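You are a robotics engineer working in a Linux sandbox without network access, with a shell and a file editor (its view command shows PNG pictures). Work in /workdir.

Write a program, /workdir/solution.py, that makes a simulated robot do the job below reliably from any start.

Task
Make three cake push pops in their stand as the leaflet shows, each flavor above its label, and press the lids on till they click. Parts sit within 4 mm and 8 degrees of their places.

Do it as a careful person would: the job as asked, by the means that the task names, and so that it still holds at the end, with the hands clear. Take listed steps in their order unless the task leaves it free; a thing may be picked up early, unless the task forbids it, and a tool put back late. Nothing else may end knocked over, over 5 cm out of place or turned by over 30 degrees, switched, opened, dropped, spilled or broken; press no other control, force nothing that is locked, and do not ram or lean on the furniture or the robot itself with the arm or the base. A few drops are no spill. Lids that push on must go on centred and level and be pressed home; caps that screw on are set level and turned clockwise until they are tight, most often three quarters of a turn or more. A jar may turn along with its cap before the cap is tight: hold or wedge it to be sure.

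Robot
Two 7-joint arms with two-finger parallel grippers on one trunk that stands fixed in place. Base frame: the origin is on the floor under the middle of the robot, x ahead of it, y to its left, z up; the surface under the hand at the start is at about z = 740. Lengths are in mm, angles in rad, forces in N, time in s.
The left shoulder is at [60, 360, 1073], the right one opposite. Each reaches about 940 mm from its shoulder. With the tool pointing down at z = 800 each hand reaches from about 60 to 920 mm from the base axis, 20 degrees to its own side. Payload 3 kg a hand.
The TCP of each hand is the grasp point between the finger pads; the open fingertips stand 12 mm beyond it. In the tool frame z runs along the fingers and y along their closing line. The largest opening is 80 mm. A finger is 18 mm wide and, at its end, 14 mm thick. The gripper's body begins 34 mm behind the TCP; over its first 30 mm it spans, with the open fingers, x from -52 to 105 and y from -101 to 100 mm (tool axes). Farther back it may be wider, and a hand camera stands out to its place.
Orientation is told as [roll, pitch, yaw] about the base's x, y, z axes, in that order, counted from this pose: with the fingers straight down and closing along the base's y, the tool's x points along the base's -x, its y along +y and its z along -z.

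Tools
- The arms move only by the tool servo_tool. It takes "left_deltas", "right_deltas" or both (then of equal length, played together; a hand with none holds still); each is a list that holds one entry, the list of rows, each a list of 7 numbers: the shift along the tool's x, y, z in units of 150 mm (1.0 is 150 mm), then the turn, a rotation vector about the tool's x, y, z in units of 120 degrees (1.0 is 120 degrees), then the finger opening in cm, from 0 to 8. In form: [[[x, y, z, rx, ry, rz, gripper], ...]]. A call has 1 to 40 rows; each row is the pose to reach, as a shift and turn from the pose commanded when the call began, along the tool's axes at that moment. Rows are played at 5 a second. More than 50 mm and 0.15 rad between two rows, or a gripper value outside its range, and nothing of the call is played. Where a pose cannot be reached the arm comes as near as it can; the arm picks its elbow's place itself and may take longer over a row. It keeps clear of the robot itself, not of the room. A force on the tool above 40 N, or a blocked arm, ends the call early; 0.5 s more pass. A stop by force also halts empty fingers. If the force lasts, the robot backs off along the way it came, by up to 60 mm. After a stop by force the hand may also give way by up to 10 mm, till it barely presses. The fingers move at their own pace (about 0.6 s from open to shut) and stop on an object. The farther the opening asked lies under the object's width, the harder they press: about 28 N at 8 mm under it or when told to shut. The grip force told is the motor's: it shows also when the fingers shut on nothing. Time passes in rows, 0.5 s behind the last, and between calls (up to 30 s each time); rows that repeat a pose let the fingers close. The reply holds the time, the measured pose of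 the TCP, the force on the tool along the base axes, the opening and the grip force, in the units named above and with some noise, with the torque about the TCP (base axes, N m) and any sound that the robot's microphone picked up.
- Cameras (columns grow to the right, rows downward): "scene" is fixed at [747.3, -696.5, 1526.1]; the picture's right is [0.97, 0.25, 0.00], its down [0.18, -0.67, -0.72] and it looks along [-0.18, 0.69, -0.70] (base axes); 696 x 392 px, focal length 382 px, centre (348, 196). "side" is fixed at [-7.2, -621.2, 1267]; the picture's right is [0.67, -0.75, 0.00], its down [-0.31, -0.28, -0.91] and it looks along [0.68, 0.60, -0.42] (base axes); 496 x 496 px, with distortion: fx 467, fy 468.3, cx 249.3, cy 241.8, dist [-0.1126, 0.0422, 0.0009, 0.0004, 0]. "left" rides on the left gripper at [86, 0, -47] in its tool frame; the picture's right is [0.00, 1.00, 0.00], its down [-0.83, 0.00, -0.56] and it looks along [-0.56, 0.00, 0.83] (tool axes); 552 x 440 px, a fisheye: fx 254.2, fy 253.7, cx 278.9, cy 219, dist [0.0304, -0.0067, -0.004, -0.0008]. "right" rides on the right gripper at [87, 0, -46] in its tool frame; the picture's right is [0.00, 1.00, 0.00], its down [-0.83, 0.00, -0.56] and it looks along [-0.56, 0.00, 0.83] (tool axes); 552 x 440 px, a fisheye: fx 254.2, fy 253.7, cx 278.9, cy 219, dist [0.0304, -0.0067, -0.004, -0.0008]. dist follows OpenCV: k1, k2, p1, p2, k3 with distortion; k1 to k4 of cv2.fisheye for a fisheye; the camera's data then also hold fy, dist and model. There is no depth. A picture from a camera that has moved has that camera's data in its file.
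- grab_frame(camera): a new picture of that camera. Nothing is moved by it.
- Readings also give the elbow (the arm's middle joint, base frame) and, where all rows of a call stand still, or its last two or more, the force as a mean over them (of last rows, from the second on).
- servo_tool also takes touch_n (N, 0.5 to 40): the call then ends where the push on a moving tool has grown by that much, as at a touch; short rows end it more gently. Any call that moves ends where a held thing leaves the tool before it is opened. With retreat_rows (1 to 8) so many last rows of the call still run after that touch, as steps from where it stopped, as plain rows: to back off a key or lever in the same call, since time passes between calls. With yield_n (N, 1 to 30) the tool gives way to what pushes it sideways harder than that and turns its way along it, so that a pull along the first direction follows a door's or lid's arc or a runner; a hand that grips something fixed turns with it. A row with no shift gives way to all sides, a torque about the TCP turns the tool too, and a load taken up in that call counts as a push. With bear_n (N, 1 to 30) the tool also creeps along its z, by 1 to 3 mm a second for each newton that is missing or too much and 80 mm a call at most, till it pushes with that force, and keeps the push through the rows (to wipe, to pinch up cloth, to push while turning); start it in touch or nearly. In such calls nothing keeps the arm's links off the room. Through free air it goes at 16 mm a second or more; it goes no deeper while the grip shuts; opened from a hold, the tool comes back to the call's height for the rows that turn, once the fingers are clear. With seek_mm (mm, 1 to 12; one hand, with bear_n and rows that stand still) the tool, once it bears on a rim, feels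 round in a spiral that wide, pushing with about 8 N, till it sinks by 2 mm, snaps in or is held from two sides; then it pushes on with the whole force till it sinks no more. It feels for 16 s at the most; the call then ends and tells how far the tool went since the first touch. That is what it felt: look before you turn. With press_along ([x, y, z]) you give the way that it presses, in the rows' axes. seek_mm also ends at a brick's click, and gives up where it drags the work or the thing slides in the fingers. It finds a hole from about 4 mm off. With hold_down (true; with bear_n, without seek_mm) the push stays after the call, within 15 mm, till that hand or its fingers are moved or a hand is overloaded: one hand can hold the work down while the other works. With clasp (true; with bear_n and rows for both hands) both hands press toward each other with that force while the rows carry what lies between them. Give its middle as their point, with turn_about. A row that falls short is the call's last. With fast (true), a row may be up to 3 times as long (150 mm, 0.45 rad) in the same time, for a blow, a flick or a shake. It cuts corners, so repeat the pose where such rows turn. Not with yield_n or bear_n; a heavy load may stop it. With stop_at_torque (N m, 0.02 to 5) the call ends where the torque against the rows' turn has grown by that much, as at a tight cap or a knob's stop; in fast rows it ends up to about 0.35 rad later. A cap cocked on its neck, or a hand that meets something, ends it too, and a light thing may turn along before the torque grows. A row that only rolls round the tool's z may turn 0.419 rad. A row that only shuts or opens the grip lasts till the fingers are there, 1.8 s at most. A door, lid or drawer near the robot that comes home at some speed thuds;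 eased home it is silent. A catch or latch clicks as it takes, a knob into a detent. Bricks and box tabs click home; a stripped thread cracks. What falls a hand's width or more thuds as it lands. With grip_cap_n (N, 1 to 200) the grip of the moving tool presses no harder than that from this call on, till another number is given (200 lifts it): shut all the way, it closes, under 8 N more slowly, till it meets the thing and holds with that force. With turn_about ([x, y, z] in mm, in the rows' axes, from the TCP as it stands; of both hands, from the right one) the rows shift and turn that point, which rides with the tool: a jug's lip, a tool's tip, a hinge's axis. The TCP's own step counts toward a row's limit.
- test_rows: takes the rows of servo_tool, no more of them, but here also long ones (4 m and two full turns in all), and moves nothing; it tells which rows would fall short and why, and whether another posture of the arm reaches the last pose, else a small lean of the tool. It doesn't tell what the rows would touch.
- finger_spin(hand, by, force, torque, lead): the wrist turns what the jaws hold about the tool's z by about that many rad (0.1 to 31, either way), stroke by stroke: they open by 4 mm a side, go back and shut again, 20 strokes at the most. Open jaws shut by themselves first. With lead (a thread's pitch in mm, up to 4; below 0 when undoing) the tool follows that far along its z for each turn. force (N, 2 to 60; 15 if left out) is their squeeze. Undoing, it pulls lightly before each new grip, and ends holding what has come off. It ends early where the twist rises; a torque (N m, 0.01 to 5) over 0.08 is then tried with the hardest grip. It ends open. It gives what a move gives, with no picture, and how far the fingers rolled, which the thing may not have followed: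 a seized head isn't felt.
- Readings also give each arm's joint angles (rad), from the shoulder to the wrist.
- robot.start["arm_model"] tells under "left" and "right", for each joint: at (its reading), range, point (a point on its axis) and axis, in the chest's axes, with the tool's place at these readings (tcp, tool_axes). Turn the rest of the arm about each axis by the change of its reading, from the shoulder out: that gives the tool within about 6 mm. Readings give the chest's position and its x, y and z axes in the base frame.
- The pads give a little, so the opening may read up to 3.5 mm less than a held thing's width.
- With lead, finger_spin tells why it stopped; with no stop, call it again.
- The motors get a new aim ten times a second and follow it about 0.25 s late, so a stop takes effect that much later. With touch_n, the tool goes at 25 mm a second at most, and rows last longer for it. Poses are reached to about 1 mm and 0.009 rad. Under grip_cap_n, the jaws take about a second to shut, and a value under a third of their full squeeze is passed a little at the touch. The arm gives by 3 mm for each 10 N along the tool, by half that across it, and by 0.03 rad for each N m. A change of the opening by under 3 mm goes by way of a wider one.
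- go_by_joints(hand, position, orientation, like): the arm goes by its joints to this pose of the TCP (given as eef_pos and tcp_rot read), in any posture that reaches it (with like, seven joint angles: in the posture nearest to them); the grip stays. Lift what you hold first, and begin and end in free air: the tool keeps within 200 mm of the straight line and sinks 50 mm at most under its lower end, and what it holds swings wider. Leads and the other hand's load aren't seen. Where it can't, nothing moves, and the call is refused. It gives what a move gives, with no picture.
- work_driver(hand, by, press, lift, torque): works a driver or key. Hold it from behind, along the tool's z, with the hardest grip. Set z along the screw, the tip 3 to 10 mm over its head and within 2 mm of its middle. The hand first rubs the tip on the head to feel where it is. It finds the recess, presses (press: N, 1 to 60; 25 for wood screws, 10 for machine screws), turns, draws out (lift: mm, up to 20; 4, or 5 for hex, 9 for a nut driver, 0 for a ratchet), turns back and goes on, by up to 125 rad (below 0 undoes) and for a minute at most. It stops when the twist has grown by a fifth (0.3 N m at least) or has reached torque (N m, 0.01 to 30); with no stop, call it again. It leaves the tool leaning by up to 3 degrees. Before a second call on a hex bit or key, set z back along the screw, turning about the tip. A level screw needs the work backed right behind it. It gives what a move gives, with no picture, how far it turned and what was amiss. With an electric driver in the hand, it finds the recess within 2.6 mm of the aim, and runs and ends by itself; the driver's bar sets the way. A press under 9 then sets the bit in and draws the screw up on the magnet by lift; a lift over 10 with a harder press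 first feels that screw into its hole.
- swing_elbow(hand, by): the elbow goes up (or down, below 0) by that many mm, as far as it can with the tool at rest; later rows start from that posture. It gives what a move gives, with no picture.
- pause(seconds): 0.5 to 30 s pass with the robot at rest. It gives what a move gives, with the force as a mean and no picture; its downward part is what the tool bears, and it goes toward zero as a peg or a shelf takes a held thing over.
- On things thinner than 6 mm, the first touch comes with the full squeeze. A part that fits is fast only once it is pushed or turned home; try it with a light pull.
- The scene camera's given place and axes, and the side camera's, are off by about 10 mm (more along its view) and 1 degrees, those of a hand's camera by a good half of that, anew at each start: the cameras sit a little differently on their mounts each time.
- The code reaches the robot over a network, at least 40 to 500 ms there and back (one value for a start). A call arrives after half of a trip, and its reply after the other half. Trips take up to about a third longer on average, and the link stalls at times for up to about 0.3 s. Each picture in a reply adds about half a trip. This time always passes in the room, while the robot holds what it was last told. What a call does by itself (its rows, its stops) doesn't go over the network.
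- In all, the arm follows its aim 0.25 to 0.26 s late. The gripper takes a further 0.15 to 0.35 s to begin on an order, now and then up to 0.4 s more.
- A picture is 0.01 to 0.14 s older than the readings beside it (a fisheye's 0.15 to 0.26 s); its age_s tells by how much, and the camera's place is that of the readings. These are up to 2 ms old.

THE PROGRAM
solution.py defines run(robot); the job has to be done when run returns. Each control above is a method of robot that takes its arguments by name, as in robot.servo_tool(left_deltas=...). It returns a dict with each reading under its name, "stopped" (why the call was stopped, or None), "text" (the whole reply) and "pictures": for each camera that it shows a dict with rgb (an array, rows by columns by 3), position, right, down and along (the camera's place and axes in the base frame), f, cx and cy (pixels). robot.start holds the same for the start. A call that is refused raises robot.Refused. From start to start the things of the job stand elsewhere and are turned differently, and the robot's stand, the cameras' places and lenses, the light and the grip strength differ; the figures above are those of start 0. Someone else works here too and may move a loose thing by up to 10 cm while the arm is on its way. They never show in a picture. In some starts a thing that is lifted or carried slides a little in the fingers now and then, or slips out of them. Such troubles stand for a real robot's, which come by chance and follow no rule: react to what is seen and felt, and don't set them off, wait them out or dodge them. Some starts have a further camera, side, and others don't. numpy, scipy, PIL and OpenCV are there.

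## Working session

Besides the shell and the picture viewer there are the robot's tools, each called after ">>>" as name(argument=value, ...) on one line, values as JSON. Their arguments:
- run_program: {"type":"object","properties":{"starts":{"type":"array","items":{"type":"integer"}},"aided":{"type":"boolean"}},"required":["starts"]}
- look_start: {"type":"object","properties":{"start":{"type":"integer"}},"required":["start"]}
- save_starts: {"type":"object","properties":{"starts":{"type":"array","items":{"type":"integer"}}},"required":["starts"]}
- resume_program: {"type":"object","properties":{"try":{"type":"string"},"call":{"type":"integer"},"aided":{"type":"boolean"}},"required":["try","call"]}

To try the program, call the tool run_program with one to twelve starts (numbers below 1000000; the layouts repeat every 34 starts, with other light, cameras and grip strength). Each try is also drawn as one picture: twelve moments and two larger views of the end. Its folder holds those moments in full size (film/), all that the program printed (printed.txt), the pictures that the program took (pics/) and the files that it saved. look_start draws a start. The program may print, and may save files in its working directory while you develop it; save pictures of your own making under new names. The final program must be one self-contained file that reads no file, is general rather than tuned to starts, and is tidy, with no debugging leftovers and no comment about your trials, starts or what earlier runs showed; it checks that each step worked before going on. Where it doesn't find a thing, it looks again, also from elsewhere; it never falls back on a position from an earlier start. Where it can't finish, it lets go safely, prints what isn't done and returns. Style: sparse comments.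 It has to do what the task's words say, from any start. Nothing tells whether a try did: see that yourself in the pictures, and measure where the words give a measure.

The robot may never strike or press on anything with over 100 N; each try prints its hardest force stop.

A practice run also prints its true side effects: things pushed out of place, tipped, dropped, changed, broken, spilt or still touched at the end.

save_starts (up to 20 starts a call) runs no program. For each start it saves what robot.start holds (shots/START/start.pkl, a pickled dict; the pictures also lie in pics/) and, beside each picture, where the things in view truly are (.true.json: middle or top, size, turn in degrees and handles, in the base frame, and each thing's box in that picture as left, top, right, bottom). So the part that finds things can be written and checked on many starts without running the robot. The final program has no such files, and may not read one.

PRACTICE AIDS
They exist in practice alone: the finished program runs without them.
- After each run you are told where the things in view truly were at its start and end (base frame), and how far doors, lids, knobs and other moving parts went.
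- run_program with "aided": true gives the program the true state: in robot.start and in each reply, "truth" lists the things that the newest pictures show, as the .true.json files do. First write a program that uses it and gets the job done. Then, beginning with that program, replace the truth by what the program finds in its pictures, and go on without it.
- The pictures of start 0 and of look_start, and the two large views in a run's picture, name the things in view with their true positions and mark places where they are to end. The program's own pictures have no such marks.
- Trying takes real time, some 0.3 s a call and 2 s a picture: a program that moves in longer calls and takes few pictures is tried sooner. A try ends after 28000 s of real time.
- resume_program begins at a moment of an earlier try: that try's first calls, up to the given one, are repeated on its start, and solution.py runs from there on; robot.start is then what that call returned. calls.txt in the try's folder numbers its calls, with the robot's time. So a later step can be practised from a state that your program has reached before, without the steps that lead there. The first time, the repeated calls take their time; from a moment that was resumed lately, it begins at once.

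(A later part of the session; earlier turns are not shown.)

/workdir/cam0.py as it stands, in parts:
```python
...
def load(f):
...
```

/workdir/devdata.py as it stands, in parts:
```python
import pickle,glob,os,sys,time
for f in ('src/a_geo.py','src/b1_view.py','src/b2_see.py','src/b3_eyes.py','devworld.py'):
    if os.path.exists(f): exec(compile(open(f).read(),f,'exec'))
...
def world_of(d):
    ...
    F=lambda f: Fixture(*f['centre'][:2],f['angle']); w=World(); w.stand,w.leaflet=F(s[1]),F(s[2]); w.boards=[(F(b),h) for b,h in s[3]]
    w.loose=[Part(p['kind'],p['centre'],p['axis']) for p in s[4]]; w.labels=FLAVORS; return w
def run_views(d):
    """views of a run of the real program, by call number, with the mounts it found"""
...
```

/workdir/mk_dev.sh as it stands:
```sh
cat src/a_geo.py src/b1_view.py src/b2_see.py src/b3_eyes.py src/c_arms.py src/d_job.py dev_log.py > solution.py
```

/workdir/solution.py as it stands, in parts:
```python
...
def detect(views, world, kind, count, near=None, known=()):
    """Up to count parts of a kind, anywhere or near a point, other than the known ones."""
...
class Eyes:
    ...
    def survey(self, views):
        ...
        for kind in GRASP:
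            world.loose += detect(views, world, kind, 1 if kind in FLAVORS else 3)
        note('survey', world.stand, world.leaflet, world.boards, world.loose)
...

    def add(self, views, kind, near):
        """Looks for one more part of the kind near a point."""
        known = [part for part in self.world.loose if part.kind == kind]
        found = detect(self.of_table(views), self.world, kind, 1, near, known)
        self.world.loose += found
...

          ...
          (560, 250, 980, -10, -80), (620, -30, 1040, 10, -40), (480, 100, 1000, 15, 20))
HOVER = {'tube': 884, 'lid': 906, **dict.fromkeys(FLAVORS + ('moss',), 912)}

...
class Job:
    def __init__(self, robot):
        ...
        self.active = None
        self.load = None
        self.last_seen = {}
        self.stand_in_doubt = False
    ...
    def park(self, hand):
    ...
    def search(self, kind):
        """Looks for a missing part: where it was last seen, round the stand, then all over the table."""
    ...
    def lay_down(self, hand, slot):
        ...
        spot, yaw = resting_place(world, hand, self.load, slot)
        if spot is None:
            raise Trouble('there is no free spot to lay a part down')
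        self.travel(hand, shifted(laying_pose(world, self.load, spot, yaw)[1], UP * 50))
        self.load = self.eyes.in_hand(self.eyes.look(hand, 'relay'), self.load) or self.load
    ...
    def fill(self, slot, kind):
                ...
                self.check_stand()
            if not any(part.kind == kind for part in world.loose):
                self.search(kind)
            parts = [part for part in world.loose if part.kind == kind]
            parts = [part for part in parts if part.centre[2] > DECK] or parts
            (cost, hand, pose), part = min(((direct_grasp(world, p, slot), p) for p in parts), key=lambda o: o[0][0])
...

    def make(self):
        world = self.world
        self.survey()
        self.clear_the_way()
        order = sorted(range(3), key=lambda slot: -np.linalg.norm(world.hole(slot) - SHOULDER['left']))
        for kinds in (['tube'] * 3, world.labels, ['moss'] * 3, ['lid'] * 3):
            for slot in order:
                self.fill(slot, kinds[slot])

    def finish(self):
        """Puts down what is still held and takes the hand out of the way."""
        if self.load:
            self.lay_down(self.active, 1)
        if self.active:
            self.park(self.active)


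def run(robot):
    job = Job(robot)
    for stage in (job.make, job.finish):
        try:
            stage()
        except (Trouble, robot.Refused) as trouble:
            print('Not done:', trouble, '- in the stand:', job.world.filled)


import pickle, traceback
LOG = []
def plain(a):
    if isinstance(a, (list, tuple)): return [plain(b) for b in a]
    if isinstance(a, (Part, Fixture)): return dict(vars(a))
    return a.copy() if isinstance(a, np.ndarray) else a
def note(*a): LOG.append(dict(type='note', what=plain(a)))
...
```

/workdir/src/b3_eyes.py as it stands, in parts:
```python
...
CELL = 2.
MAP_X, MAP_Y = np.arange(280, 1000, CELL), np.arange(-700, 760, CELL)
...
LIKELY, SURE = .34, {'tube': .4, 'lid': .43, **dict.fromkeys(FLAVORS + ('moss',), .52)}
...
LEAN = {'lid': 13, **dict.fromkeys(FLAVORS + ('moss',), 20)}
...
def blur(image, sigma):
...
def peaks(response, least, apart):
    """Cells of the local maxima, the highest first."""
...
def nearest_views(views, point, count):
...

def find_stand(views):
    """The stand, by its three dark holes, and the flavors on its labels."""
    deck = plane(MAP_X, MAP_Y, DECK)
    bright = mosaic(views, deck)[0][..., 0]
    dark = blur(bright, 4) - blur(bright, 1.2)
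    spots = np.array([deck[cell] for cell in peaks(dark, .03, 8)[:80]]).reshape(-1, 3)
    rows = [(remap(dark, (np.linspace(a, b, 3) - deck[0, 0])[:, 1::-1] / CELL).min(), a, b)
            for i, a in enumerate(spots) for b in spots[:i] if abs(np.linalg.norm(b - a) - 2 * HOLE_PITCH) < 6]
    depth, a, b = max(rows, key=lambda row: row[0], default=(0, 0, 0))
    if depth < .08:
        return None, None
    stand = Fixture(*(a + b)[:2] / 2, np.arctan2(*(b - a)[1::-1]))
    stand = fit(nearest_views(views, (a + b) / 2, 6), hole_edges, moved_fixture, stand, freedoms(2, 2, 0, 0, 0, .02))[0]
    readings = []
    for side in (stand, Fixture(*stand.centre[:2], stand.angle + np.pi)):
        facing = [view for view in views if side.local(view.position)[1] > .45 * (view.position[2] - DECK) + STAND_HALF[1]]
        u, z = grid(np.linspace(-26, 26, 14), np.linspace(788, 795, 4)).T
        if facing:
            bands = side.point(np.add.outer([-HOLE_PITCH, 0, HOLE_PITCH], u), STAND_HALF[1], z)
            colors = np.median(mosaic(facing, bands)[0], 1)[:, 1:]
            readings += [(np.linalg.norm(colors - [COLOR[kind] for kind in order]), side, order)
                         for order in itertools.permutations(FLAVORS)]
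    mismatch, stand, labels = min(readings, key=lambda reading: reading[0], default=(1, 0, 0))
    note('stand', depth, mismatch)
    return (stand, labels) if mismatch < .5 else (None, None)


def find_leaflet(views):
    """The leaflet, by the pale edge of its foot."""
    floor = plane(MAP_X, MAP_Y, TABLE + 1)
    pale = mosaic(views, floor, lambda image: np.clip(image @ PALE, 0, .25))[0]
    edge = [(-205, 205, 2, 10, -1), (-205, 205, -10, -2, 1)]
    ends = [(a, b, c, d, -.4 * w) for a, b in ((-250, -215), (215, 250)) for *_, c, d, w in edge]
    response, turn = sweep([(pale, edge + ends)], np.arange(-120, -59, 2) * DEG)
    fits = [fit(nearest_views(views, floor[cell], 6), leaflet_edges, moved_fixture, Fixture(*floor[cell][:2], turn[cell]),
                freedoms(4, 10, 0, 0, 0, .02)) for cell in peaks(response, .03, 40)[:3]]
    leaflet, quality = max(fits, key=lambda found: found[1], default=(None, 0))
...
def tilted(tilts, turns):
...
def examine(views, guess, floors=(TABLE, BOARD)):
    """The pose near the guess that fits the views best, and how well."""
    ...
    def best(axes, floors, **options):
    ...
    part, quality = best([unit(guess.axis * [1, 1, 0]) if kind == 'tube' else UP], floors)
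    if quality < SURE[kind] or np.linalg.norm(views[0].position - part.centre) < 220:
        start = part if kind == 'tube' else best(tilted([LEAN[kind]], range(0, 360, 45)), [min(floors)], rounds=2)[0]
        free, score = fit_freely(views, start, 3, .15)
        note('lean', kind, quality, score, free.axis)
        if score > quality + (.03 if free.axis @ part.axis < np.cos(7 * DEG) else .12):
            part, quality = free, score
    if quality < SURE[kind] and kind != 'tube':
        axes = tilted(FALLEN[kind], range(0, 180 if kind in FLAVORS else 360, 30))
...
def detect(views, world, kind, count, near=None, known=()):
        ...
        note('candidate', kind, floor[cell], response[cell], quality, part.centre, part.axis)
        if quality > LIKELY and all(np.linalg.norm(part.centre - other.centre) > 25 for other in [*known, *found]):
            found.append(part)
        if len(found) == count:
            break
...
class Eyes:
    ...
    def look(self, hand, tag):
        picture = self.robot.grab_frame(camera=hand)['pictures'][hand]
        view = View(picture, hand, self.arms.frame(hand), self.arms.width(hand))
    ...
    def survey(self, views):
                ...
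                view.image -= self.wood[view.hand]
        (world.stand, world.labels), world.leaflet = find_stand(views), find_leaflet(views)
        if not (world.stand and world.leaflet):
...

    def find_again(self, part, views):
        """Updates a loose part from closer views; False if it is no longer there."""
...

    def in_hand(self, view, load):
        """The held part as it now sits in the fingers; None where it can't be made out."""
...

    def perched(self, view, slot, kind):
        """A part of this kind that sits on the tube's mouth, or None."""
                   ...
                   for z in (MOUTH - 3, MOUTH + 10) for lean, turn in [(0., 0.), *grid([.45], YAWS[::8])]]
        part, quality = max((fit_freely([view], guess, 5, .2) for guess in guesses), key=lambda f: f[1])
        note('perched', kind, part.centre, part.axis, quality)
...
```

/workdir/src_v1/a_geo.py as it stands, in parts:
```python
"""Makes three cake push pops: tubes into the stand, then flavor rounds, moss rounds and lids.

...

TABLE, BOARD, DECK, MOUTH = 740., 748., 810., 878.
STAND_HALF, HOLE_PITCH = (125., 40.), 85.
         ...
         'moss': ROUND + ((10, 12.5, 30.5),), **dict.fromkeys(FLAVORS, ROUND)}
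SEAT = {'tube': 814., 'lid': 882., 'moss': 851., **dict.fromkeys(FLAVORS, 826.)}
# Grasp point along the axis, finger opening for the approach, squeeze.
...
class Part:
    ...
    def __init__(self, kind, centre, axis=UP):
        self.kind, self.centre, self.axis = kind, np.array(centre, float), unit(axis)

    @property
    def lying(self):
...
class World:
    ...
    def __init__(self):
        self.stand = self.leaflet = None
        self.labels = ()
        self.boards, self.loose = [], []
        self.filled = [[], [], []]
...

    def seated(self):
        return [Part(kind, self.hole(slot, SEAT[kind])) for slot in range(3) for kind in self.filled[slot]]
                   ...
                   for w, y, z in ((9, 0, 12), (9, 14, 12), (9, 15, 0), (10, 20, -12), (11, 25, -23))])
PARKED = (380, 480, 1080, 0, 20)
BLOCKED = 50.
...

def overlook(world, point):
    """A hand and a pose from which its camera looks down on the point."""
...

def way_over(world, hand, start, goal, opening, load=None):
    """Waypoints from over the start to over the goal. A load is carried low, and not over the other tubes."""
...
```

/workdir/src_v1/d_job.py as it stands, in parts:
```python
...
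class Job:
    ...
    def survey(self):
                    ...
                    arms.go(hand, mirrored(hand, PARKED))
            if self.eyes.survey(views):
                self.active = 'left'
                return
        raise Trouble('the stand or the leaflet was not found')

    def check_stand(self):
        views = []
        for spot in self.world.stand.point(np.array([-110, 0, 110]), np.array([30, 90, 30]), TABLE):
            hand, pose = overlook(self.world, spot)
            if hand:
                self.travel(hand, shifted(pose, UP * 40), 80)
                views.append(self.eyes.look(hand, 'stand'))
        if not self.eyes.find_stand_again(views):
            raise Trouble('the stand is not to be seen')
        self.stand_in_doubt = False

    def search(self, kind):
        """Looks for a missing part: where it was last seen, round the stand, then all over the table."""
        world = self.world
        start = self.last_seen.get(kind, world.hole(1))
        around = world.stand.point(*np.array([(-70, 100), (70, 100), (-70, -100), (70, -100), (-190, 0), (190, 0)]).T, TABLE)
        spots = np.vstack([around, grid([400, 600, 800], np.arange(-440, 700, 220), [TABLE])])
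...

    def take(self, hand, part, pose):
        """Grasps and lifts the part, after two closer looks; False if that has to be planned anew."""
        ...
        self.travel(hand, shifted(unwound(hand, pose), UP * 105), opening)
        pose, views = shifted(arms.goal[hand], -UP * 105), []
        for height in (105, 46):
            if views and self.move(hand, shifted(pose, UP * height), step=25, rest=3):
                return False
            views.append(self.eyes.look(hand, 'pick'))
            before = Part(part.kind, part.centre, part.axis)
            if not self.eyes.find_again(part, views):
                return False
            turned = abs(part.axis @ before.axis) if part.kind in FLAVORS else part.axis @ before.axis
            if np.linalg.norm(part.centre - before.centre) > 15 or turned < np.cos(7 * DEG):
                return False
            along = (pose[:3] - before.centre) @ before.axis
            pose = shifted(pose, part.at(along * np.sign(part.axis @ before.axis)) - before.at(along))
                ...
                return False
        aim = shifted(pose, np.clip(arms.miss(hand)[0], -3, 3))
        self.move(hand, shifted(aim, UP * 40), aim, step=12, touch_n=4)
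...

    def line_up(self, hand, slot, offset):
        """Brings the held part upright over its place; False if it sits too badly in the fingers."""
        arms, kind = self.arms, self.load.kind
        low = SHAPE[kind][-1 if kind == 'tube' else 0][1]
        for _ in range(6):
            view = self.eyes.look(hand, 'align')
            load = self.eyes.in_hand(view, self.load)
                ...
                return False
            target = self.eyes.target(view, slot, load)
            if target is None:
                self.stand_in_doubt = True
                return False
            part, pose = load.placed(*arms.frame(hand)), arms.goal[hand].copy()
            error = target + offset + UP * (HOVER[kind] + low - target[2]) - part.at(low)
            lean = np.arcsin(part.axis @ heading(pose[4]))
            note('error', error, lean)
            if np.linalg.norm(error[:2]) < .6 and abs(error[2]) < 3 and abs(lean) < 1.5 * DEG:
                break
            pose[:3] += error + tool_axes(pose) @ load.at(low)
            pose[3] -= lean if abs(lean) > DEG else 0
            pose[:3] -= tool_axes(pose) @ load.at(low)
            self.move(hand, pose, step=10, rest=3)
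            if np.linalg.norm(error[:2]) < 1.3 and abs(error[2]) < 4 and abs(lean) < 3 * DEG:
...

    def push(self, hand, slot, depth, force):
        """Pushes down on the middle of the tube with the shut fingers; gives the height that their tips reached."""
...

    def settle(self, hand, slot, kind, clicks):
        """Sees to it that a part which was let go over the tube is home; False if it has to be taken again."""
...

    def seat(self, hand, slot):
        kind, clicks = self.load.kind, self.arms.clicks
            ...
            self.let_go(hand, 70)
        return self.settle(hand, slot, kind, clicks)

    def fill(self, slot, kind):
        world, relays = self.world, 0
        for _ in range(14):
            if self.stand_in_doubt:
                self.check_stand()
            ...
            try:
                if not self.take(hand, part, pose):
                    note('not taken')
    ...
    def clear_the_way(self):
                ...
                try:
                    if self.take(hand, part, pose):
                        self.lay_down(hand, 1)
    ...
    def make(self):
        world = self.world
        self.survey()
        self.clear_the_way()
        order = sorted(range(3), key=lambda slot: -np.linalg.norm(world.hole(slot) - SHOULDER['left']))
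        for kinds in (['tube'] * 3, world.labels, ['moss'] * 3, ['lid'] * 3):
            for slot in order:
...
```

View /workdir/v/a.png

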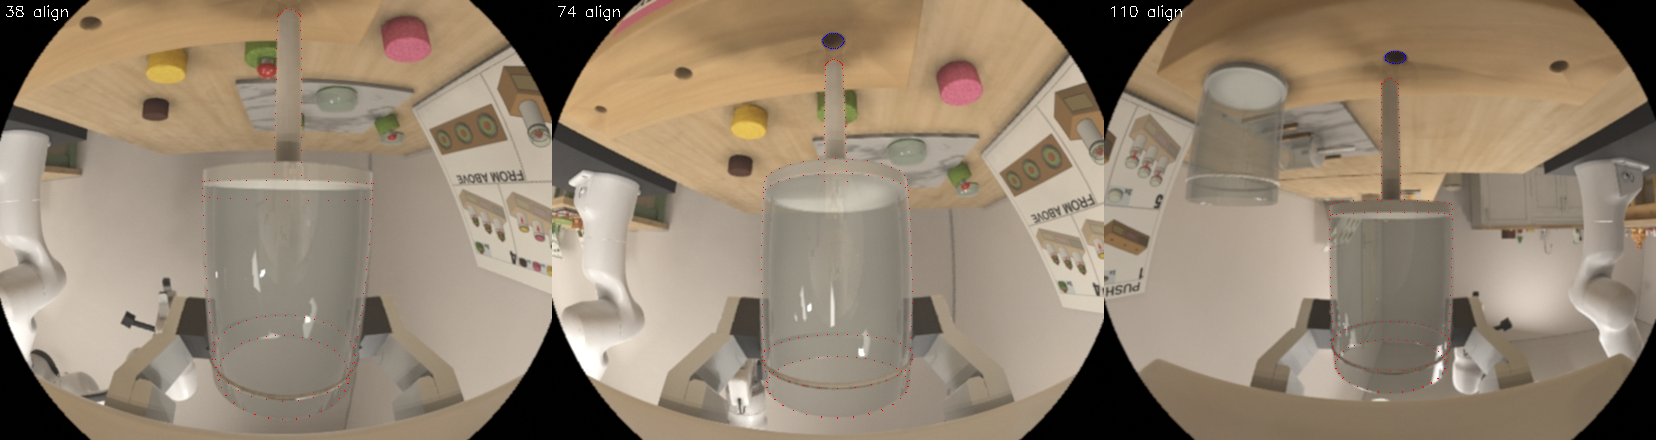

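```bash
cd /workdir && python3 - <<'E'
def sub(p, old, new):
    s=open(p).read(); assert s.count(old)==1,(p,old,s.count(old)); open(p,'w').write(s.replace(old,new))
def between(p, a, b, new):
    s=open(p).read(); i=s.index(a); j=s.index(b,i); open(p,'w').write(s[:i]+new+s[j:])
G,EY,J='src/a_geo.py','src/b3_eyes.py','src/d_job.py'
sub(G,"""        self.kind, self.centre, self.axis = kind, np.array(centre, float), unit(axis)
""","""        self.kind, self.centre, self.axis = kind, np.array(centre, float), unit(axis)
        self.views = []
""")
sub(G,"PARKED = (380","CAMERA, CAMERA_VIEW = np.array([86, 0, -47.]), np.array([-.56, 0, .83])\nPARKED = (380")
between(G,"def overlook(","def way_over(",'''def cheapest(poses, cost):
    """The hand and the pose of least cost, which is a function of the hand; None for both if all are blocked."""
    costs = {hand: cost(hand) for hand in HANDS}
    hand = min(HANDS, key=lambda h: costs[h].min())
    return (hand, poses[costs[hand].argmin()]) if costs[hand].min() < BLOCKED else (None, None)


def overlook(world, point, height=975, avoid=None):
    """A hand and a pose from which its camera looks down on the point, if need be not along a certain yaw."""
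    pitch, yaw = grid([0, 20 * DEG, 40 * DEG], YAWS[::2]).T
    poses = np.column_stack([np.tile(np.r_[point[:2], height], (len(yaw), 1)), pitch, yaw])
    poses[:, :3] -= 40 * heading(yaw)
    sight = np.linspace(poses[:, :3] + tool_axes(poses) @ CAMERA, point + 15 * UP, 30, axis=1)
    hidden = np.minimum(world.stand_distance(sight - UP * 80 * (point[2] < DECK)), world.leaflet_distance(sight)).min(1)
    cost = pitch + .1 * np.clip(20 - hidden, 0, 60) + (0 if avoid is None else 8 * (abs(wrap(yaw - avoid)) < 55 * DEG))
    return cheapest(poses, lambda hand: cost + strain(world, hand, poses, 80, wanted=40))


def facing_pose(world, side, along):
    """A hand and a pose from which its camera sees the stand's front (side 1) or back (side -1)."""
    u, v, z, pitch, turn = grid(along + np.array([-50, 0, 50]), [110, 140, 170, 210], [920, 960, 1000],
                                np.arange(-20, 41, 15) * DEG, np.arange(-80, 81, 20) * DEG).T
    camera = world.stand.point(u, side * v, z)
    poses = np.column_stack([camera, pitch, world.stand.angle + side * np.pi / 2 + turn])
    axes = tool_axes(poses)
    poses[:, :3] -= axes @ CAMERA
    sight = unit(world.stand.point(np.array([-HOLE_PITCH, HOLE_PITCH]), side * STAND_HALF[1], LABEL)[:, None] - camera)
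    # The fingers and the palm hide what lies below the picture's middle.
    off = np.arccos((sight * unit(axes @ (CAMERA_VIEW + [.25, 0, .17]))).sum(-1)).max(0)
    cost = 10 * np.clip(off - .5, 0, None) + 20 * np.clip(.55 + side * (sight @ world.stand.front).max(0), 0, None)
    return cheapest(poses, lambda hand: cost + strain(world, hand, poses, 80, wanted=35))


def pushing_pose(world, slot, tips, hand, yaw):
    """A hand and a pose that has the lowest edge of its shut fingers at this height over a tube."""
    pitch, yaws = grid(np.arange(-30, 31, 10) * DEG, YAWS).T
    poses = np.column_stack([np.tile(world.hole(slot, tips), (len(yaws), 1)), pitch, yaws])
    poses[:, :3] -= np.einsum('nij,nj->ni', tool_axes(poses), np.outer(np.sign(pitch), [-7, 0, 0]) + [0, 0, 12])
    own = [Part(kind, world.hole(slot, SEAT[kind])) for kind in ('tube', 'lid')]

    def cost(pusher):
        way = np.maximum(*(strain(world, pusher, shifted(poses, UP * dz), 0, skip=own) for dz in (0, 55)))
        return way + 12 * pitch ** 2 + (abs(unwound(hand, poses)[:, 4] - yaw) if pusher == hand else 5)
    return cheapest(poses, cost)


''')
sub(G,"TABLE, BOARD, DECK, MOUTH = 740., 748., 810., 878.","TABLE, BOARD, LABEL, DECK, MOUTH = 740., 748., 791.5, 810., 878.")

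between(EY,"def find_stand(","def find_leaflet(",'''def find_stand(views):
    """The stand, by its three dark holes."""
    deck = plane(MAP_X, MAP_Y, DECK)
    bright = mosaic(views, deck)[0][..., 0]
    dark = blur(bright, 4) - blur(bright, 1.2)
    spots = np.array([deck[cell] for cell in peaks(dark, .03, 8)[:80]]).reshape(-1, 3)
    rows = [(remap(dark, (np.linspace(a, b, 3) - deck[0, 0])[:, 1::-1] / CELL).min(), a, b)
            for i, a in enumerate(spots) for b in spots[:i] if abs(np.linalg.norm(b - a) - 2 * HOLE_PITCH) < 6]
    depth, a, b = max(rows, key=lambda row: row[0], default=(0, 0, 0))
    note('stand', depth)
    if depth < .08:
        return None
    a, b = sorted((a, b), key=lambda end: -end[1])
    stand = Fixture(*(a + b)[:2] / 2, np.arctan2(*(b - a)[1::-1]))
    return fit(nearest_views(views, (a + b) / 2, 6), hole_edges, moved_fixture, stand, freedoms(2, 2, 0, 0, 0, .02))[0]


def read_labels(views, stand):
    """The flavors that the colored bands of the labels show, on whichever face they are; None if unclear."""
    readings = []
    u, z = grid(np.linspace(-26, 26, 14), LABEL + np.linspace(-3.5, 3.5, 4)).T
    for side in (1, -1):
        facing = [v for v in views if side * stand.local(v.position)[1] > .45 * (v.position[2] - DECK) + STAND_HALF[1]]
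        if not facing:
            continue
        colors, weights = mosaic(facing, stand.point(np.add.outer([-HOLE_PITCH, 0, HOLE_PITCH], u), side * STAND_HALF[1], z))
        if (weights > 0).mean(1).min() > .4:
            bands = np.array([np.median(band[seen > 0], 0)[1:] for band, seen in zip(colors, weights)])
            readings += [(np.linalg.norm(bands - [COLOR[kind] for kind in order]), order)
                         for order in itertools.permutations(FLAVORS)]
    (mismatch, labels), (runner_up, _) = sorted(readings + [(1, ())] * 2)[:2]
    note('labels', mismatch, runner_up, labels)
    return labels if mismatch < min(.45, .7 * runner_up) else None


''')
sub(EY,"""    if quality < SURE[kind] or np.linalg.norm(views[0].position - part.centre) < 220:
        start = part if kind == 'tube' else best(tilted([LEAN[kind]], range(0, 360, 45)), [min(floors)], rounds=2)[0]
        free, score = fit_freely(views, start, 3, .15)
        note('lean', kind, quality, score, free.axis)
        if score > quality + (.03 if free.axis @ part.axis < np.cos(7 * DEG) else .12):
            part, quality = free, score
""","""    start = part if kind == 'tube' else best(tilted([LEAN[kind]], range(0, 360, 45)), [min(floors)], rounds=2)[0]
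    free, score = fit_freely(views, start, 3, .15)
    if score > quality + (.03 if free.axis @ part.axis < np.cos(7 * DEG) else .12):
        part, quality = free, score
""")
sub(EY,"""for other in [*known, *found]):
            found.append(part)""","""for other in [*known, *found]):
            part.views = nearest_views(views, part.centre, 3)
            found.append(part)""")
sub(EY,"(world.stand, world.labels), world.leaflet = find_stand","world.stand, world.leaflet = find_stand")
between(EY,"    def find_again(","    def in_hand(",'''    def find_again(self, part, view):
        """Updates a loose part from a closer view; False if it is no longer there."""
        on_tube = part.centre[2] > DECK + 30
        view = view if on_tube else self.of_table([view])[0]
        here, quality = fit_resting([view], part, 7)
        unmoved = quality > LIKELY and np.linalg.norm(here.centre - part.centre) < 5
        part.views = (part.views[-5:] if unmoved else []) + [view]
        found, quality = examine(part.views, part, [bottom(part)] if on_tube else (TABLE, BOARD))
        found = fit_resting(nearest_views(part.views, found.centre, 2) or [view], found, 1.5)[0]
        latest = fit_resting([view], found, 1, rounds=1)[1]
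        note('again', part.kind, part.centre, found.centre, found.axis, quality, latest)
        if min(quality, latest) > LIKELY:
            part.centre, part.axis = found.centre, found.axis
            return True
        self.world.loose.remove(part)
        self.add([view], part.kind, part.centre)
        return False

''')

between(J,"            if self.eyes.survey(views):","    def check_stand(",'''            if self.eyes.survey(views):
                self.active = 'left'
                return views
        raise Trouble('the stand or the leaflet was not found')

    def read_labels(self, views):
        """Reads the labels, and where the views don't show them goes to look at both faces of the stand."""
        looks = [(side, along) for along in (0, -60, 60) for side in (-1, 1)]
        while True:
            labels = read_labels(views, self.world.stand)
            if labels:
                return labels
            if not looks:
                raise Trouble('the labels could not be read')
            hand, pose = facing_pose(self.world, *looks.pop(0))
            if hand:
                self.travel(hand, pose, 80)
                views.append(self.eyes.look(hand, 'labels'))

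''')
sub(J,"""        self.survey()
        self.clear_the_way()""","""        labels = self.read_labels(self.survey())
        self.clear_the_way()""")
sub(J,"world.labels, ['moss']","labels, ['moss']")
sub(G,"        self.labels = ()\n","")
sub(J,"""        pose, views = shifted(arms.goal[hand], -UP * 105), []
        for height in (105, 46):
            if views and self.move(hand, shifted(pose, UP * height), step=25, rest=3):
                return False
            views.append(self.eyes.look(hand, 'pick'))
            before = Part(part.kind, part.centre, part.axis)
            if not self.eyes.find_again(part, views):
                return False
            turned = abs(part.axis @ before.axis) if part.kind in FLAVORS else part.axis @ before.axis
            if np.linalg.norm(part.centre - before.centre) > 15 or turned < np.cos(7 * DEG):
                return False
""","""        pose = shifted(arms.goal[hand], -UP * 105)
        for closer in (False, True):
            if closer and self.move(hand, shifted(pose, UP * 46), step=25, rest=3):
                return False
            before = Part(part.kind, part.centre, part.axis)
            if not self.eyes.find_again(part, self.eyes.look(hand, 'pick')):
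                return False
            turned = abs(part.axis @ before.axis) if part.kind in FLAVORS else part.axis @ before.axis
            if np.linalg.norm(part.centre - before.centre) > 15 or turned < np.cos(leeway):
                return False
""")
sub(J,"def take(self, hand, part, pose):","def take(self, hand, part, pose, leeway):")
sub(J,"""        aim = shifted(pose, np.clip""","""        part.views = []
        aim = shifted(pose, np.clip""")
sub(J,"""        for _ in range(14):
""","""        for attempt in range(14):
""")
sub(J,"if not self.take(hand, part, pose):","if not self.take(hand, part, pose, (7 if attempt < 3 else 16) * DEG):")
sub(J,"if self.take(hand, part, pose):","if self.take(hand, part, pose, 10 * DEG):")
# hole out of sight
sub(J,'''    def line_up(self, hand, slot, offset):
        """Brings the held part upright over its place; False if it sits too badly in the fingers."""
        arms, kind = self.arms, self.load.kind
        low = SHAPE[kind][-1 if kind == 'tube' else 0][1]
        for _ in range(6):
''','''    def line_up(self, hand, slot, offset):
        """Brings the held part upright over its place; False if it sits too badly in the fingers."""
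        arms, kind, target = self.arms, self.load.kind, None
        low = SHAPE[kind][-1 if kind == 'tube' else 0][1]
        for attempt in range(7):
''')
sub(J,'''            target = self.eyes.target(view, slot, load)
            if target is None:
                self.stand_in_doubt = True
                return False
            part, pose = load.placed(*arms.frame(hand)), arms.goal[hand].copy()
''','''            part, pose = load.placed(*arms.frame(hand)), arms.goal[hand].copy()
            seen = self.eyes.target(view, slot, load)
            target = target if seen is None else seen
            if target is None and attempt:
                self.stand_in_doubt = True
                return False
            if target is None:
                self.move(hand, shifted(pose, 10 * UP - 30 * heading(pose[4])), step=15, rest=3)
                continue
''')
between(J,"    def push(","    def settle(",'''    def push(self, slot, depth, force):
        """Pushes down on the middle of the tube with shut fingers; gives the height that their tips reached."""
        arms = self.arms
        hand, pose = pushing_pose(self.world, slot, depth, self.active, arms.goal[self.active][4])
        if not hand:
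            raise Trouble('a tube is out of reach from above')
        self.travel(hand, shifted(pose, UP * (MOUTH + 52 - depth)), 0)
        above = arms.goal[hand]
        self.move(hand, np.r_[pose[:3], above[3:]], step=5, touch_n=force)
        tips = depth + arms.frame(hand)[0][2] - pose[2]
        note('pushed', tips, arms.read[hand + '_force'], arms.clicks)
        self.move(hand, shifted(above, UP * 10), rest=3)
        self.move(hand, opening=70, rest=5)
        return tips

    def inspect(self, slot, kind):
        """Whether the part is in its place, and if not the part as it sits on the tube's mouth; looks twice."""
        for again in (False, True):
            hand, pose = overlook(self.world, self.world.hole(slot, MOUTH), avoid=self.arms.goal[self.active][4])
            if again and hand:
                self.travel(hand, pose, 80)
            view = self.eyes.look(self.active, 'placed')
            if self.eyes.seated(view, slot, kind):
                return True, None
            views = [*views, view] if again else [view]
        return False, kind != 'tube' and self.eyes.perched(views, slot, kind)

''')
between(J,"    def settle(","    def seat(",'''    def settle(self, slot, kind, clicks):
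        """Sees to it that a part which was let go over the tube is home; False if it has to be taken again."""
        pressed = False
        for attempt in range(4):
            seated, part = self.inspect(slot, kind)
            if seated and (pressed or kind != 'lid'):
                return True
            if seated and attempt < 3:
                tips = self.push(slot, MOUTH + 3, 10 + 8 * attempt)
                pressed = tips < SEAT['lid'] + 16 and (self.arms.clicks > clicks or (attempt and tips < SEAT['lid'] + 12.5))
            elif part and kind != 'lid' and part.axis[2] > .7 and attempt < 2:
                self.push(slot, MOUTH - 10 + 12 * (kind == 'moss'), 4)
            elif not seated:
                self.world.loose += [part] if part else []
                return False
        raise Trouble('a lid does not click')

''')
sub(J,"return self.settle(hand, slot, kind, clicks)","return self.settle(slot, kind, clicks)")
sub(EY,"def perched(self, view, slot, kind):","def perched(self, views, slot, kind):")
sub(EY,"fit_freely([view], guess, 5, .2) for guess in guesses)","fit_freely(views, guess, 5, .2) for guess in guesses)")
E
sed -i 's/; w.labels=FLAVORS; return w/; return w/' devdata.py
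sh mk_dev.sh; cat > t_face.py <<'E'
exec(open('devdata.py').read())
N=[]
def note(*a): N.append(a)
for d in sorted(glob.glob('runs/01[23]_*')):
    get,L=run_views(d); ns=[e['n'] for e in L if 'pic' in e][:12]; V=[get(n) for n in ns]
    w=World(); w.stand=find_stand(V); w.leaflet=find_leaflet(V); N.clear(); lab=read_labels(V,w.stand)
    out=[]
    for side in (-1,1):
        t0=time.time(); h,p=facing_pose(w,side,0)
        out.append('%s %s cam%s'%(h,p/[1,1,1,DEG,DEG],np.round(w.stand.local(p[:3]+tool_axes(p)@CAMERA))) if h else 'None')
    w.filled=[['tube']]*3
    print(d[5:],w.stand.centre[:2],round(w.stand.angle/DEG),np.round(N[0][1:3],2),lab,out,[(lambda r:(r[0],round(r[1][3]/DEG)))(pushing_pose(w,s,881,'right',0)) for s in range(3)],flush=True)
E
OMP_NUM_THREADS=1 python3 t_face.py
```

```text
012_start1 [645.  60.] -91 [0.15 0.54] ('cocoa', 'berry', 'lemon') ['left [ 694.15   76.28  905.25  -20.   -160.68] cam[ -50. -140.  920.]', 'left [519.13  42.2  960.67  -5.    19.32] cam[  50.  210. 1000.]'] [('right', 0), ('right', 0), ('right', 0)]
012_start26 [726.  89.] -90 [0.21 0.54] ('cocoa', 'berry', 'lemon') ['left [ 776.23   89.    880.67   -5.   -180.  ] cam[  -0. -140.  920.]', 'left [600.36  69.7  960.67  -5.    20.  ] cam[  50.  210. 1000.]'] [('right', -20), ('right', -10), ('right', 0)]
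013_start11 [573.73  -1.97] -16 [0.2  0.53] ('cocoa', 'berry', 'lemon') ['left [ 555.9   120.41  985.25  -20.   -105.56] cam[ -50. -210. 1000.]', 'right [ 558.06 -121.09  985.25  -20.     94.44] cam[  50.  210. 1000.]'] [('right', 0), ('right', 0), ('right', 0)]
013_start12 [536.01 -81.01] 0 [0.14 0.52] ('lemon', 'berry', 'cocoa') ['left [ 553.04   37.92  985.25  -20.   -110.08] cam[  50. -210. 1000.]', 'right [ 552.7  -199.99  945.25  -20.    109.92] cam[ 50. 210. 960.]'] [('right', 10), ('right', 0), ('right', 0)]
013_start13 [696.6  165.37] -104 [0.72 0.72] None ['left [ 784.38  163.89  920.67   -5.   -173.66] cam[ -50. -170.  960.]', 'left [569.95 176.29 960.67  -5.     6.34] cam[  50.  210. 1000.]'] [('left', 0), ('right', -20), ('right', 0)]
013_start14 [555.54 236.43] 180 [0.16 0.55] ('cocoa', 'berry', 'lemon') ['left [562.21  95.14 960.67  -5.    49.58] cam[  50. -210. 1000.]', 'left [572.97 315.26 905.25 -20.   249.58] cam[-50. 170. 920.]'] [('right', -20), ('right', 0), ('right', 10)]
013_start15 [629.06 160.36] -83 [0.17 0.54] ('cocoa', 'berry', 'lemon') ['left [ 675.6   183.06  905.25  -20.   -153.01] cam[ -50. -140.  920.]', 'left [506.7  125.9  960.67  -5.    26.99] cam[  50.  210. 1000.]'] [('right', -20), ('right', 0), ('right', 0)]
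013_start17 [586.08  62.93] -113 [0.72 0.72] None ['left [ 637.75   59.58  905.25  -20.   -182.72] cam[ -50. -140.  920.]', 'left [462.74  93.67 960.67  -5.    -2.72] cam[  50.  210. 1000.]'] [('right', 0), ('right', 0), ('right', 0)]
013_start20 [671.58 163.33] -87 [0.72 0.72] None ['left [ 719.68  182.49  905.25  -20.   -157.29] cam[ -50. -140.  920.]', 'left [546.99 138.11 960.67  -5.    22.71] cam[  50.  210. 1000.]'] [('right', -20), ('right', -10), ('right', 0)]
013_start21 [634.42 132.26] -89 [0.15 0.54] ('cocoa', 'berry', 'lemon') ['left [ 683.13  149.81  905.25  -20.   -159.19] cam[ -50. -140.  920.]', 'left [509.06 111.18 960.67  -5.    20.81] cam[  50.  210. 1000.]'] [('right', -10), ('right', 0), ('right', 0)]
013_start26 [726.  89.] -90 [0.22 0.54] ('cocoa', 'berry', 'lemon') ['left [ 776.23   89.    880.67   -5.   -180.  ] cam[  -0. -140.  920.]', 'left [600.36  69.7  960.67  -5.    20.  ] cam[  50.  210. 1000.]'] [('right', -20), ('right', -10), ('right', 0)]
013_start6 [550.  31.] -41 [0.18 0.51] ('cocoa', 'berry', 'lemon') ['left [ 588.67  101.87  945.25  -20.   -110.67] cam[ -50. -170.  960.]', 'right [482.74 -76.87 960.67  -5.    69.33] cam[  50.  210. 1000.]'] [('right', 0), ('right', 0), ('right', 0)]
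013_start7 [644.49 138.61] -89 [0.13 0.53] ('cocoa', 'berry', 'lemon') ['left [ 693.14  156.32  905.25  -20.   -159.01] cam[ -50. -140.  920.]', 'left [519.2  117.13 960.67  -5.    20.99] cam[  50.  210. 1000.]'] [('right', -20), ('right', 0), ('right', 0)]
013_start9 [578.32   6.48] -11 [0.14 0.54] ('lemon', 'berry', 'cocoa') ['left [ 551.57  127.22  985.25  -20.   -101.36] cam[ -50. -210. 1000.]', 'right [ 571.43 -113.47  985.25  -20.     98.64] cam[  50.  210. 1000.]'] [('right', 0), ('right', 0), ('right', 0)]
```

```bash
cd /workdir && export OMP_NUM_THREADS=1; python3 ev.py runs/012_start26; python3 - <<'E'
exec(open('devdata.py').read())
L=pickle.load(open('runs/013_start26/log.pkl','rb')); n=0
for e in L:
    n=e.get('n',n)
    if 222<=n<=254:
        if e['type']=='note': 
            if e['what'][0] in('plan','again','held'): print('   ',[np.round(x,2) if not isinstance(x,str) else x for x in e['what']])
        elif e['type']=='servo_tool':
            r=e['reply']; h=e['hand']; t=[x for x in e['truth'] or [] if 'moss' in x['name'] and np.linalg.norm(np.array(x['centre'])-r[h+'_eef_pos'])<90]
            print(n,h,r[h+'_eef_pos'],r[h+'_tcp_rot'],r[h+'_gripper_width'],r[h+'_gripper_force'],(r['stopped'] or '')[:50],[(x['centre'],x['tilt']) for x in t])
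w=world_of('runs/013_start26'); print(vars(w.leaflet))
E
python3 pic.py runs/013_start26 227 248 250
```

```text
012_start26 |tu> |tu |tu> |tu |tu> |tu |le |be |co short3#186 |mo |mo |mo>164Traceback (most recent call last):
  File "<stdin>", line 7, in <module>
    return _wrapfunc(a, 'round', decimals=decimals, out=out)
    return _wrapit(obj, method, *args, **kwds)
    result = getattr(arr, method)(*args, **kwds)
numpy._core._exceptions._UFuncOutputCastingError: Cannot cast ufunc 'multiply' output from dtype('float64') to dtype('bool') with casting rule 'same_kind'
```

View /workdir/v/a.png

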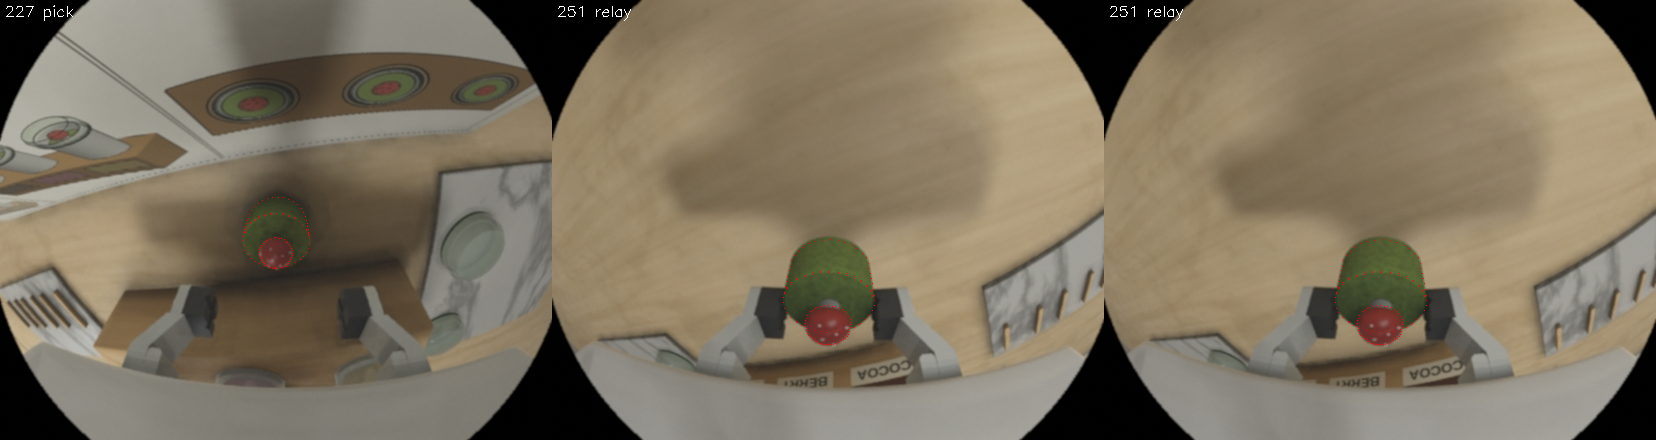

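```bash
cd /workdir && export OMP_NUM_THREADS=1; cat > seg.py <<'E'
"""seg.py RUN from to: calls and notes in a range"""
import pickle,sys,numpy as np
np.set_printoptions(precision=2,suppress=True,linewidth=220)
L=pickle.load(open(sys.argv[1]+'/log.pkl','rb')); n=0; a,b=map(int,sys.argv[2:4])
f=lambda x: '%.2f'%x if isinstance(x,(float,np.floating)) else str(x)
for e in L:
    n=e.get('n',n)
    if a<=n<=b:
        if e['type']=='note': print('    ',' '.join(f(x) for x in e['what'])[:200])
        else:
            r=e['reply']; h=e['hand']
            if e['type']=='grab_frame':
                t=[x for x in e['truth'] or [] if np.linalg.norm(np.array(x['centre'])-e['frame'][0])<130 and 'stand' not in x['name'] and 'board' not in x['name']]
                print(n,'look',e['tag'],[(x['name'].replace('push pop ','')[:5],[int(c) for c in x['centre']],x['tilt']) for x in t])
            else: print(n,h[0],r[h+'_eef_pos'],np.round(np.degrees(r[h+'_tcp_rot'][1:])),r[h+'_gripper_width'],r[h+'_gripper_force'],r[h+'_force'],(r['stopped'] or '')[:60],[l for l in r['text'].split('\n') if 'heard' in l] or '')
E
python3 seg.py runs/013_start26 224 254
```

```text
224 l [812.7, 52.7, 874.1] [  5. 169.] 55.7 0.1 [0.3, 0.5, 0.2]  
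225 look pick [('tube', [724, 89, 814], 0), ('tube', [725, 3, 814], 0), ('berry', [724, 89, 826], 0), ('lemon', [725, 3, 826], 0), ('moss ', [814, 53, 761], 0), ('moss ', [724, 3, 860], 0), ('moss ', [724, 88, 860], 0)]
     again moss [814.32  53.4  752.5 ] [816.17  52.3  760.5 ] [0. 0. 1.] 0.61 0.61
226 l [816.0, 51.7, 823.1] [  5. 169.] 55.7 0.2 [-0.2, -0.5, -0.2]  
227 look pick [('tube', [724, 89, 814], 0), ('tube', [725, 3, 814], 0), ('berry', [724, 89, 826], 0), ('lemon', [725, 3, 826], 0), ('moss ', [814, 53, 761], 0), ('moss ', [724, 3, 860], 0), ('moss ', [724, 88, 860], 0)]
     again moss [816.17  52.3  760.5 ] [812.15  53.06 752.5 ] [0. 0. 1.] 0.59 0.57
228 l [810.4, 52.9, 771.1] [  5. 169.] 55.7 0.1 [-0.1, 0.0, -0.5]  
229 l [810.5, 53.0, 771.2] [  5. 169.] 38.7 3.7 [-1.0, 0.5, -0.1]  
230 l [810.8, 53.5, 831.4] [  5. 169.] 22.5 0.1 [-0.1, -0.7, 0.1] stopped in row 8 (left hand): the held thing left the tool;  
     slipped
231 l [810.8, 53.5, 831.5] [  5. 169.] 80.0 0.0 [0.5, 1.1, -0.2]  
232 l [811.2, 53.8, 897.0] [  5. 169.] 80.0 0.1 [0.3, 0.0, -0.8]  
233 l [845.2, 73.7, 975.4] [  40. -150.] 80.0 0.0 [-0.4, 0.3, -0.4]  
234 l [845.2, 73.8, 975.3] [  40. -150.] 80.0 0.0 [0.0, 0.3, -0.3]  
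235 look search []
     candidate moss [822.8  59.5 758. ] 0.28 0.68 [815.91  52.32 760.5 ] [0. 0. 1.]
     plan moss 0 False 5.21 left [815.98  52.3  779.     0.13   2.95]
236 l [814.9, 52.8, 975.6] [  7. 169.] 55.9 0.1 [0.4, -0.2, -0.1]  
237 l [815.1, 52.8, 884.8] [  7. 169.] 55.9 0.1 [-0.4, 0.5, -0.2]  
238 look pick [('tube', [724, 89, 814], 0), ('tube', [725, 3, 814], 0), ('berry', [724, 89, 826], 0), ('lemon', [725, 3, 826], 0), ('moss ', [815, 52, 761], 0), ('moss ', [724, 3, 860], 0), ('moss ', [724, 88, 860], 0)]
     again moss [815.91  52.32 760.5 ] [816.27  50.83 760.5 ] [0. 0. 1.] 0.62 0.62
239 l [816.0, 51.7, 826.0] [  7. 169.] 55.9 0.1 [0.3, -0.1, -0.6]  
240 look pick [('tube', [724, 89, 814], 0), ('tube', [725, 3, 814], 0), ('berry', [724, 89, 826], 0), ('lemon', [725, 3, 826], 0), ('moss ', [815, 52, 761], 0), ('moss ', [724, 3, 860], 0), ('moss ', [724, 88, 860], 0)]
     again moss [816.27  50.83 760.5 ] [812.89  51.61 752.5 ] [0. 0. 1.] 0.60 0.58
     no room
     not taken
     plan moss 0 False 9.52 left [812.76  51.64 771.     0.08   2.9 ]
241 l [812.8, 51.8, 876.0] [  5. 166.] 55.9 0.0 [-0.1, 0.1, -0.2]  
242 l [812.8, 51.9, 876.1] [  5. 166.] 55.9 0.0 [0.1, 0.7, -1.2]  
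243 look pick [('tube', [724, 89, 814], 0), ('tube', [725, 3, 814], 0), ('berry', [724, 89, 826], 0), ('lemon', [725, 3, 826], 0), ('moss ', [815, 52, 761], 0), ('moss ', [724, 3, 860], 0), ('moss ', [724, 88, 860], 0)]
     again moss [812.89  51.61 752.5 ] [816.36  50.89 760.5 ] [0. 0. 1.] 0.61 0.61
244 l [816.6, 51.8, 825.1] [  5. 166.] 55.9 0.0 [0.6, 0.2, -0.2]  
245 look pick [('tube', [724, 89, 814], 0), ('tube', [725, 3, 814], 0), ('berry', [724, 89, 826], 0), ('lemon', [725, 3, 826], 0), ('moss ', [815, 52, 761], 0), ('moss ', [724, 3, 860], 0), ('moss ', [724, 88, 860], 0)]
     again moss [816.36  50.89 760.5 ] [812.63  51.96 752.5 ] [0. 0. 1.] 0.59 0.58
246 l [812.3, 51.2, 770.1] [  5. 166.] 55.9 0.0 [0.4, -0.1, 0.3]  
247 l [812.5, 51.2, 770.6] [  5. 166.] 38.3 5.4 [-0.2, -0.5, -1.0]  
248 l [812.6, 51.4, 831.1] [  5. 166.] 38.3 5.7 [0.6, -0.4, 0.5]  
249 l [532.4, 182.4, 959.5] [  5. -23.] 38.3 5.8 [1.4, -0.1, -0.3]  
250 l [531.4, 182.4, 820.3] [  5. -22.] 38.3 5.7 [0.5, 0.1, -0.6]  
251 look relay [('moss ', [529, 183, 812], 0)]
     held moss [-1.57 -0.   18.03] [ 0.08 -0.   -1.  ] [-1.55  0.94 18.5 ] [ 0.08 -0.01 -1.  ] 0.59
252 l [531.5, 181.5, 791.2] [  5. -22.] 24.2 0.1 [-0.1, -0.3, 0.0] stopped in row 4 (left hand): the held thing left the tool;  
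     slipped
253 l [531.5, 181.5, 791.2] [  5. -22.] 79.7 0.1 [0.3, -0.4, -0.4]  
254 l [531.7, 181.9, 855.5] [  5. -22.] 79.7 0.1 [0.6, 0.3, 0.6]  
```

```bash
cd /workdir && cat > edit.py <<'E'
def sub(p, old, new):
    s=open(p).read(); assert s.count(old)==1,(p,old,s.count(old)); open(p,'w').write(s.replace(old,new))
def between(p, a, b, new):
    s=open(p).read(); i=s.index(a); j=s.index(b,i) if b else len(s); open(p,'w').write(s[:i]+new+s[j:])
G,V,SEE,EY,AR,J=['src/%s.py'%n for n in('a_geo','b1_view','b2_see','b3_eyes','c_arms','d_job')]
E
python3 - <<'E'
exec(open('edit.py').read())
between(J,"    def make(self):",None,'''    def make(self):
        world = self.world
        labels = self.read_labels(self.survey())
        for kind in GRASP:
            while len(world.of_kind(kind)) < COUNT[kind]:
                self.search(kind)
        self.clear_the_way()
        order = sorted(range(3), key=lambda slot: -np.linalg.norm(world.hole(slot) - SHOULDER['left']))
        for kinds in (['tube'] * 3, labels, ['moss'] * 3, ['lid'] * 3):
            for slot in order:
                self.fill(slot, kinds[slot])

    def put_down(self):
        if self.load:
            self.lay_down(self.active, 1)

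    def withdraw(self):
        if self.active:
            self.park(self.active)


def run(robot):
    job = Job(robot)
    for stage in (job.make, job.put_down, job.withdraw):
        try:
            stage()
        except (Trouble, robot.Refused) as trouble:
            print('Stopped:', trouble)
    for number, filled in enumerate(job.world.filled, 1):
        if len(filled) < len(LAYERS):
            print('Not done: push pop %d lacks its %s' % (number, ', '.join(LAYERS[len(filled):])))
''')
sub(J,"HOVER = {","LAYERS = ('tube', 'flavor round', 'moss round', 'lid')\nHOVER = {")
sub(G,"SEAT = {","COUNT = {'tube': 3, 'lid': 3, 'moss': 3, **dict.fromkeys(FLAVORS, 1)}\nSEAT = {")
sub(G,"    def seated(self):","    def of_kind(self, kind):\n        return [part for part in self.loose if part.kind == kind]\n\n    def seated(self):")
sub(EY,"1 if kind in FLAVORS else 3)","COUNT[kind])")
sub(EY,"""        known = [part for part in self.world.loose if part.kind == kind]
        found = detect(self.of_table(views), self.world, kind, 1, near, known)""","""        found = detect(self.of_table(views), self.world, kind, 1, near, self.world.of_kind(kind))""")
sub(J,"""            if not any(part.kind == kind for part in world.loose):
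                self.search(kind)
            parts = [part for part in world.loose if part.kind == kind]
            parts = [part for part in parts if part.centre[2] > DECK] or parts""","""            if not world.of_kind(kind):
                self.search(kind)
            parts = [part for part in world.of_kind(kind) if part.centre[2] > DECK] or world.of_kind(kind)""")
sub(J,"""        if spot is None:
            raise Trouble('there is no free spot to lay a part down')
""","""        if spot is None:
            spot, yaw = self.taken_from
""")
sub(J,"""        world.loose.remove(part)
        load = part.held""","""        world.loose.remove(part)
        if part.centre[2] < DECK:
            self.taken_from = part.centre, pose[4]
        load = part.held""")
sub(J,"        self.load = None\n        self.last_seen","        self.load = self.taken_from = None\n        self.last_seen")
E
sh mk_dev.sh; grep -n "TABLE - outline" src/a_geo.py; python3 -c "import ast;ast.parse(open('solution.py').read())"
```

```text
378:    part.centre[2] += TABLE - outline(part, 36)[:, 2].min()
```

```bash
cd /workdir && python3 - <<'E'
exec(open('edit.py').read())
sub(J,"        start = self.last_seen.get(kind, world.hole(1))\n","        start = np.r_[self.last_seen.get(kind, world.hole(1))[:2], TABLE]\n")
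E
sh mk_dev.sh
```

```text
(no output)
```

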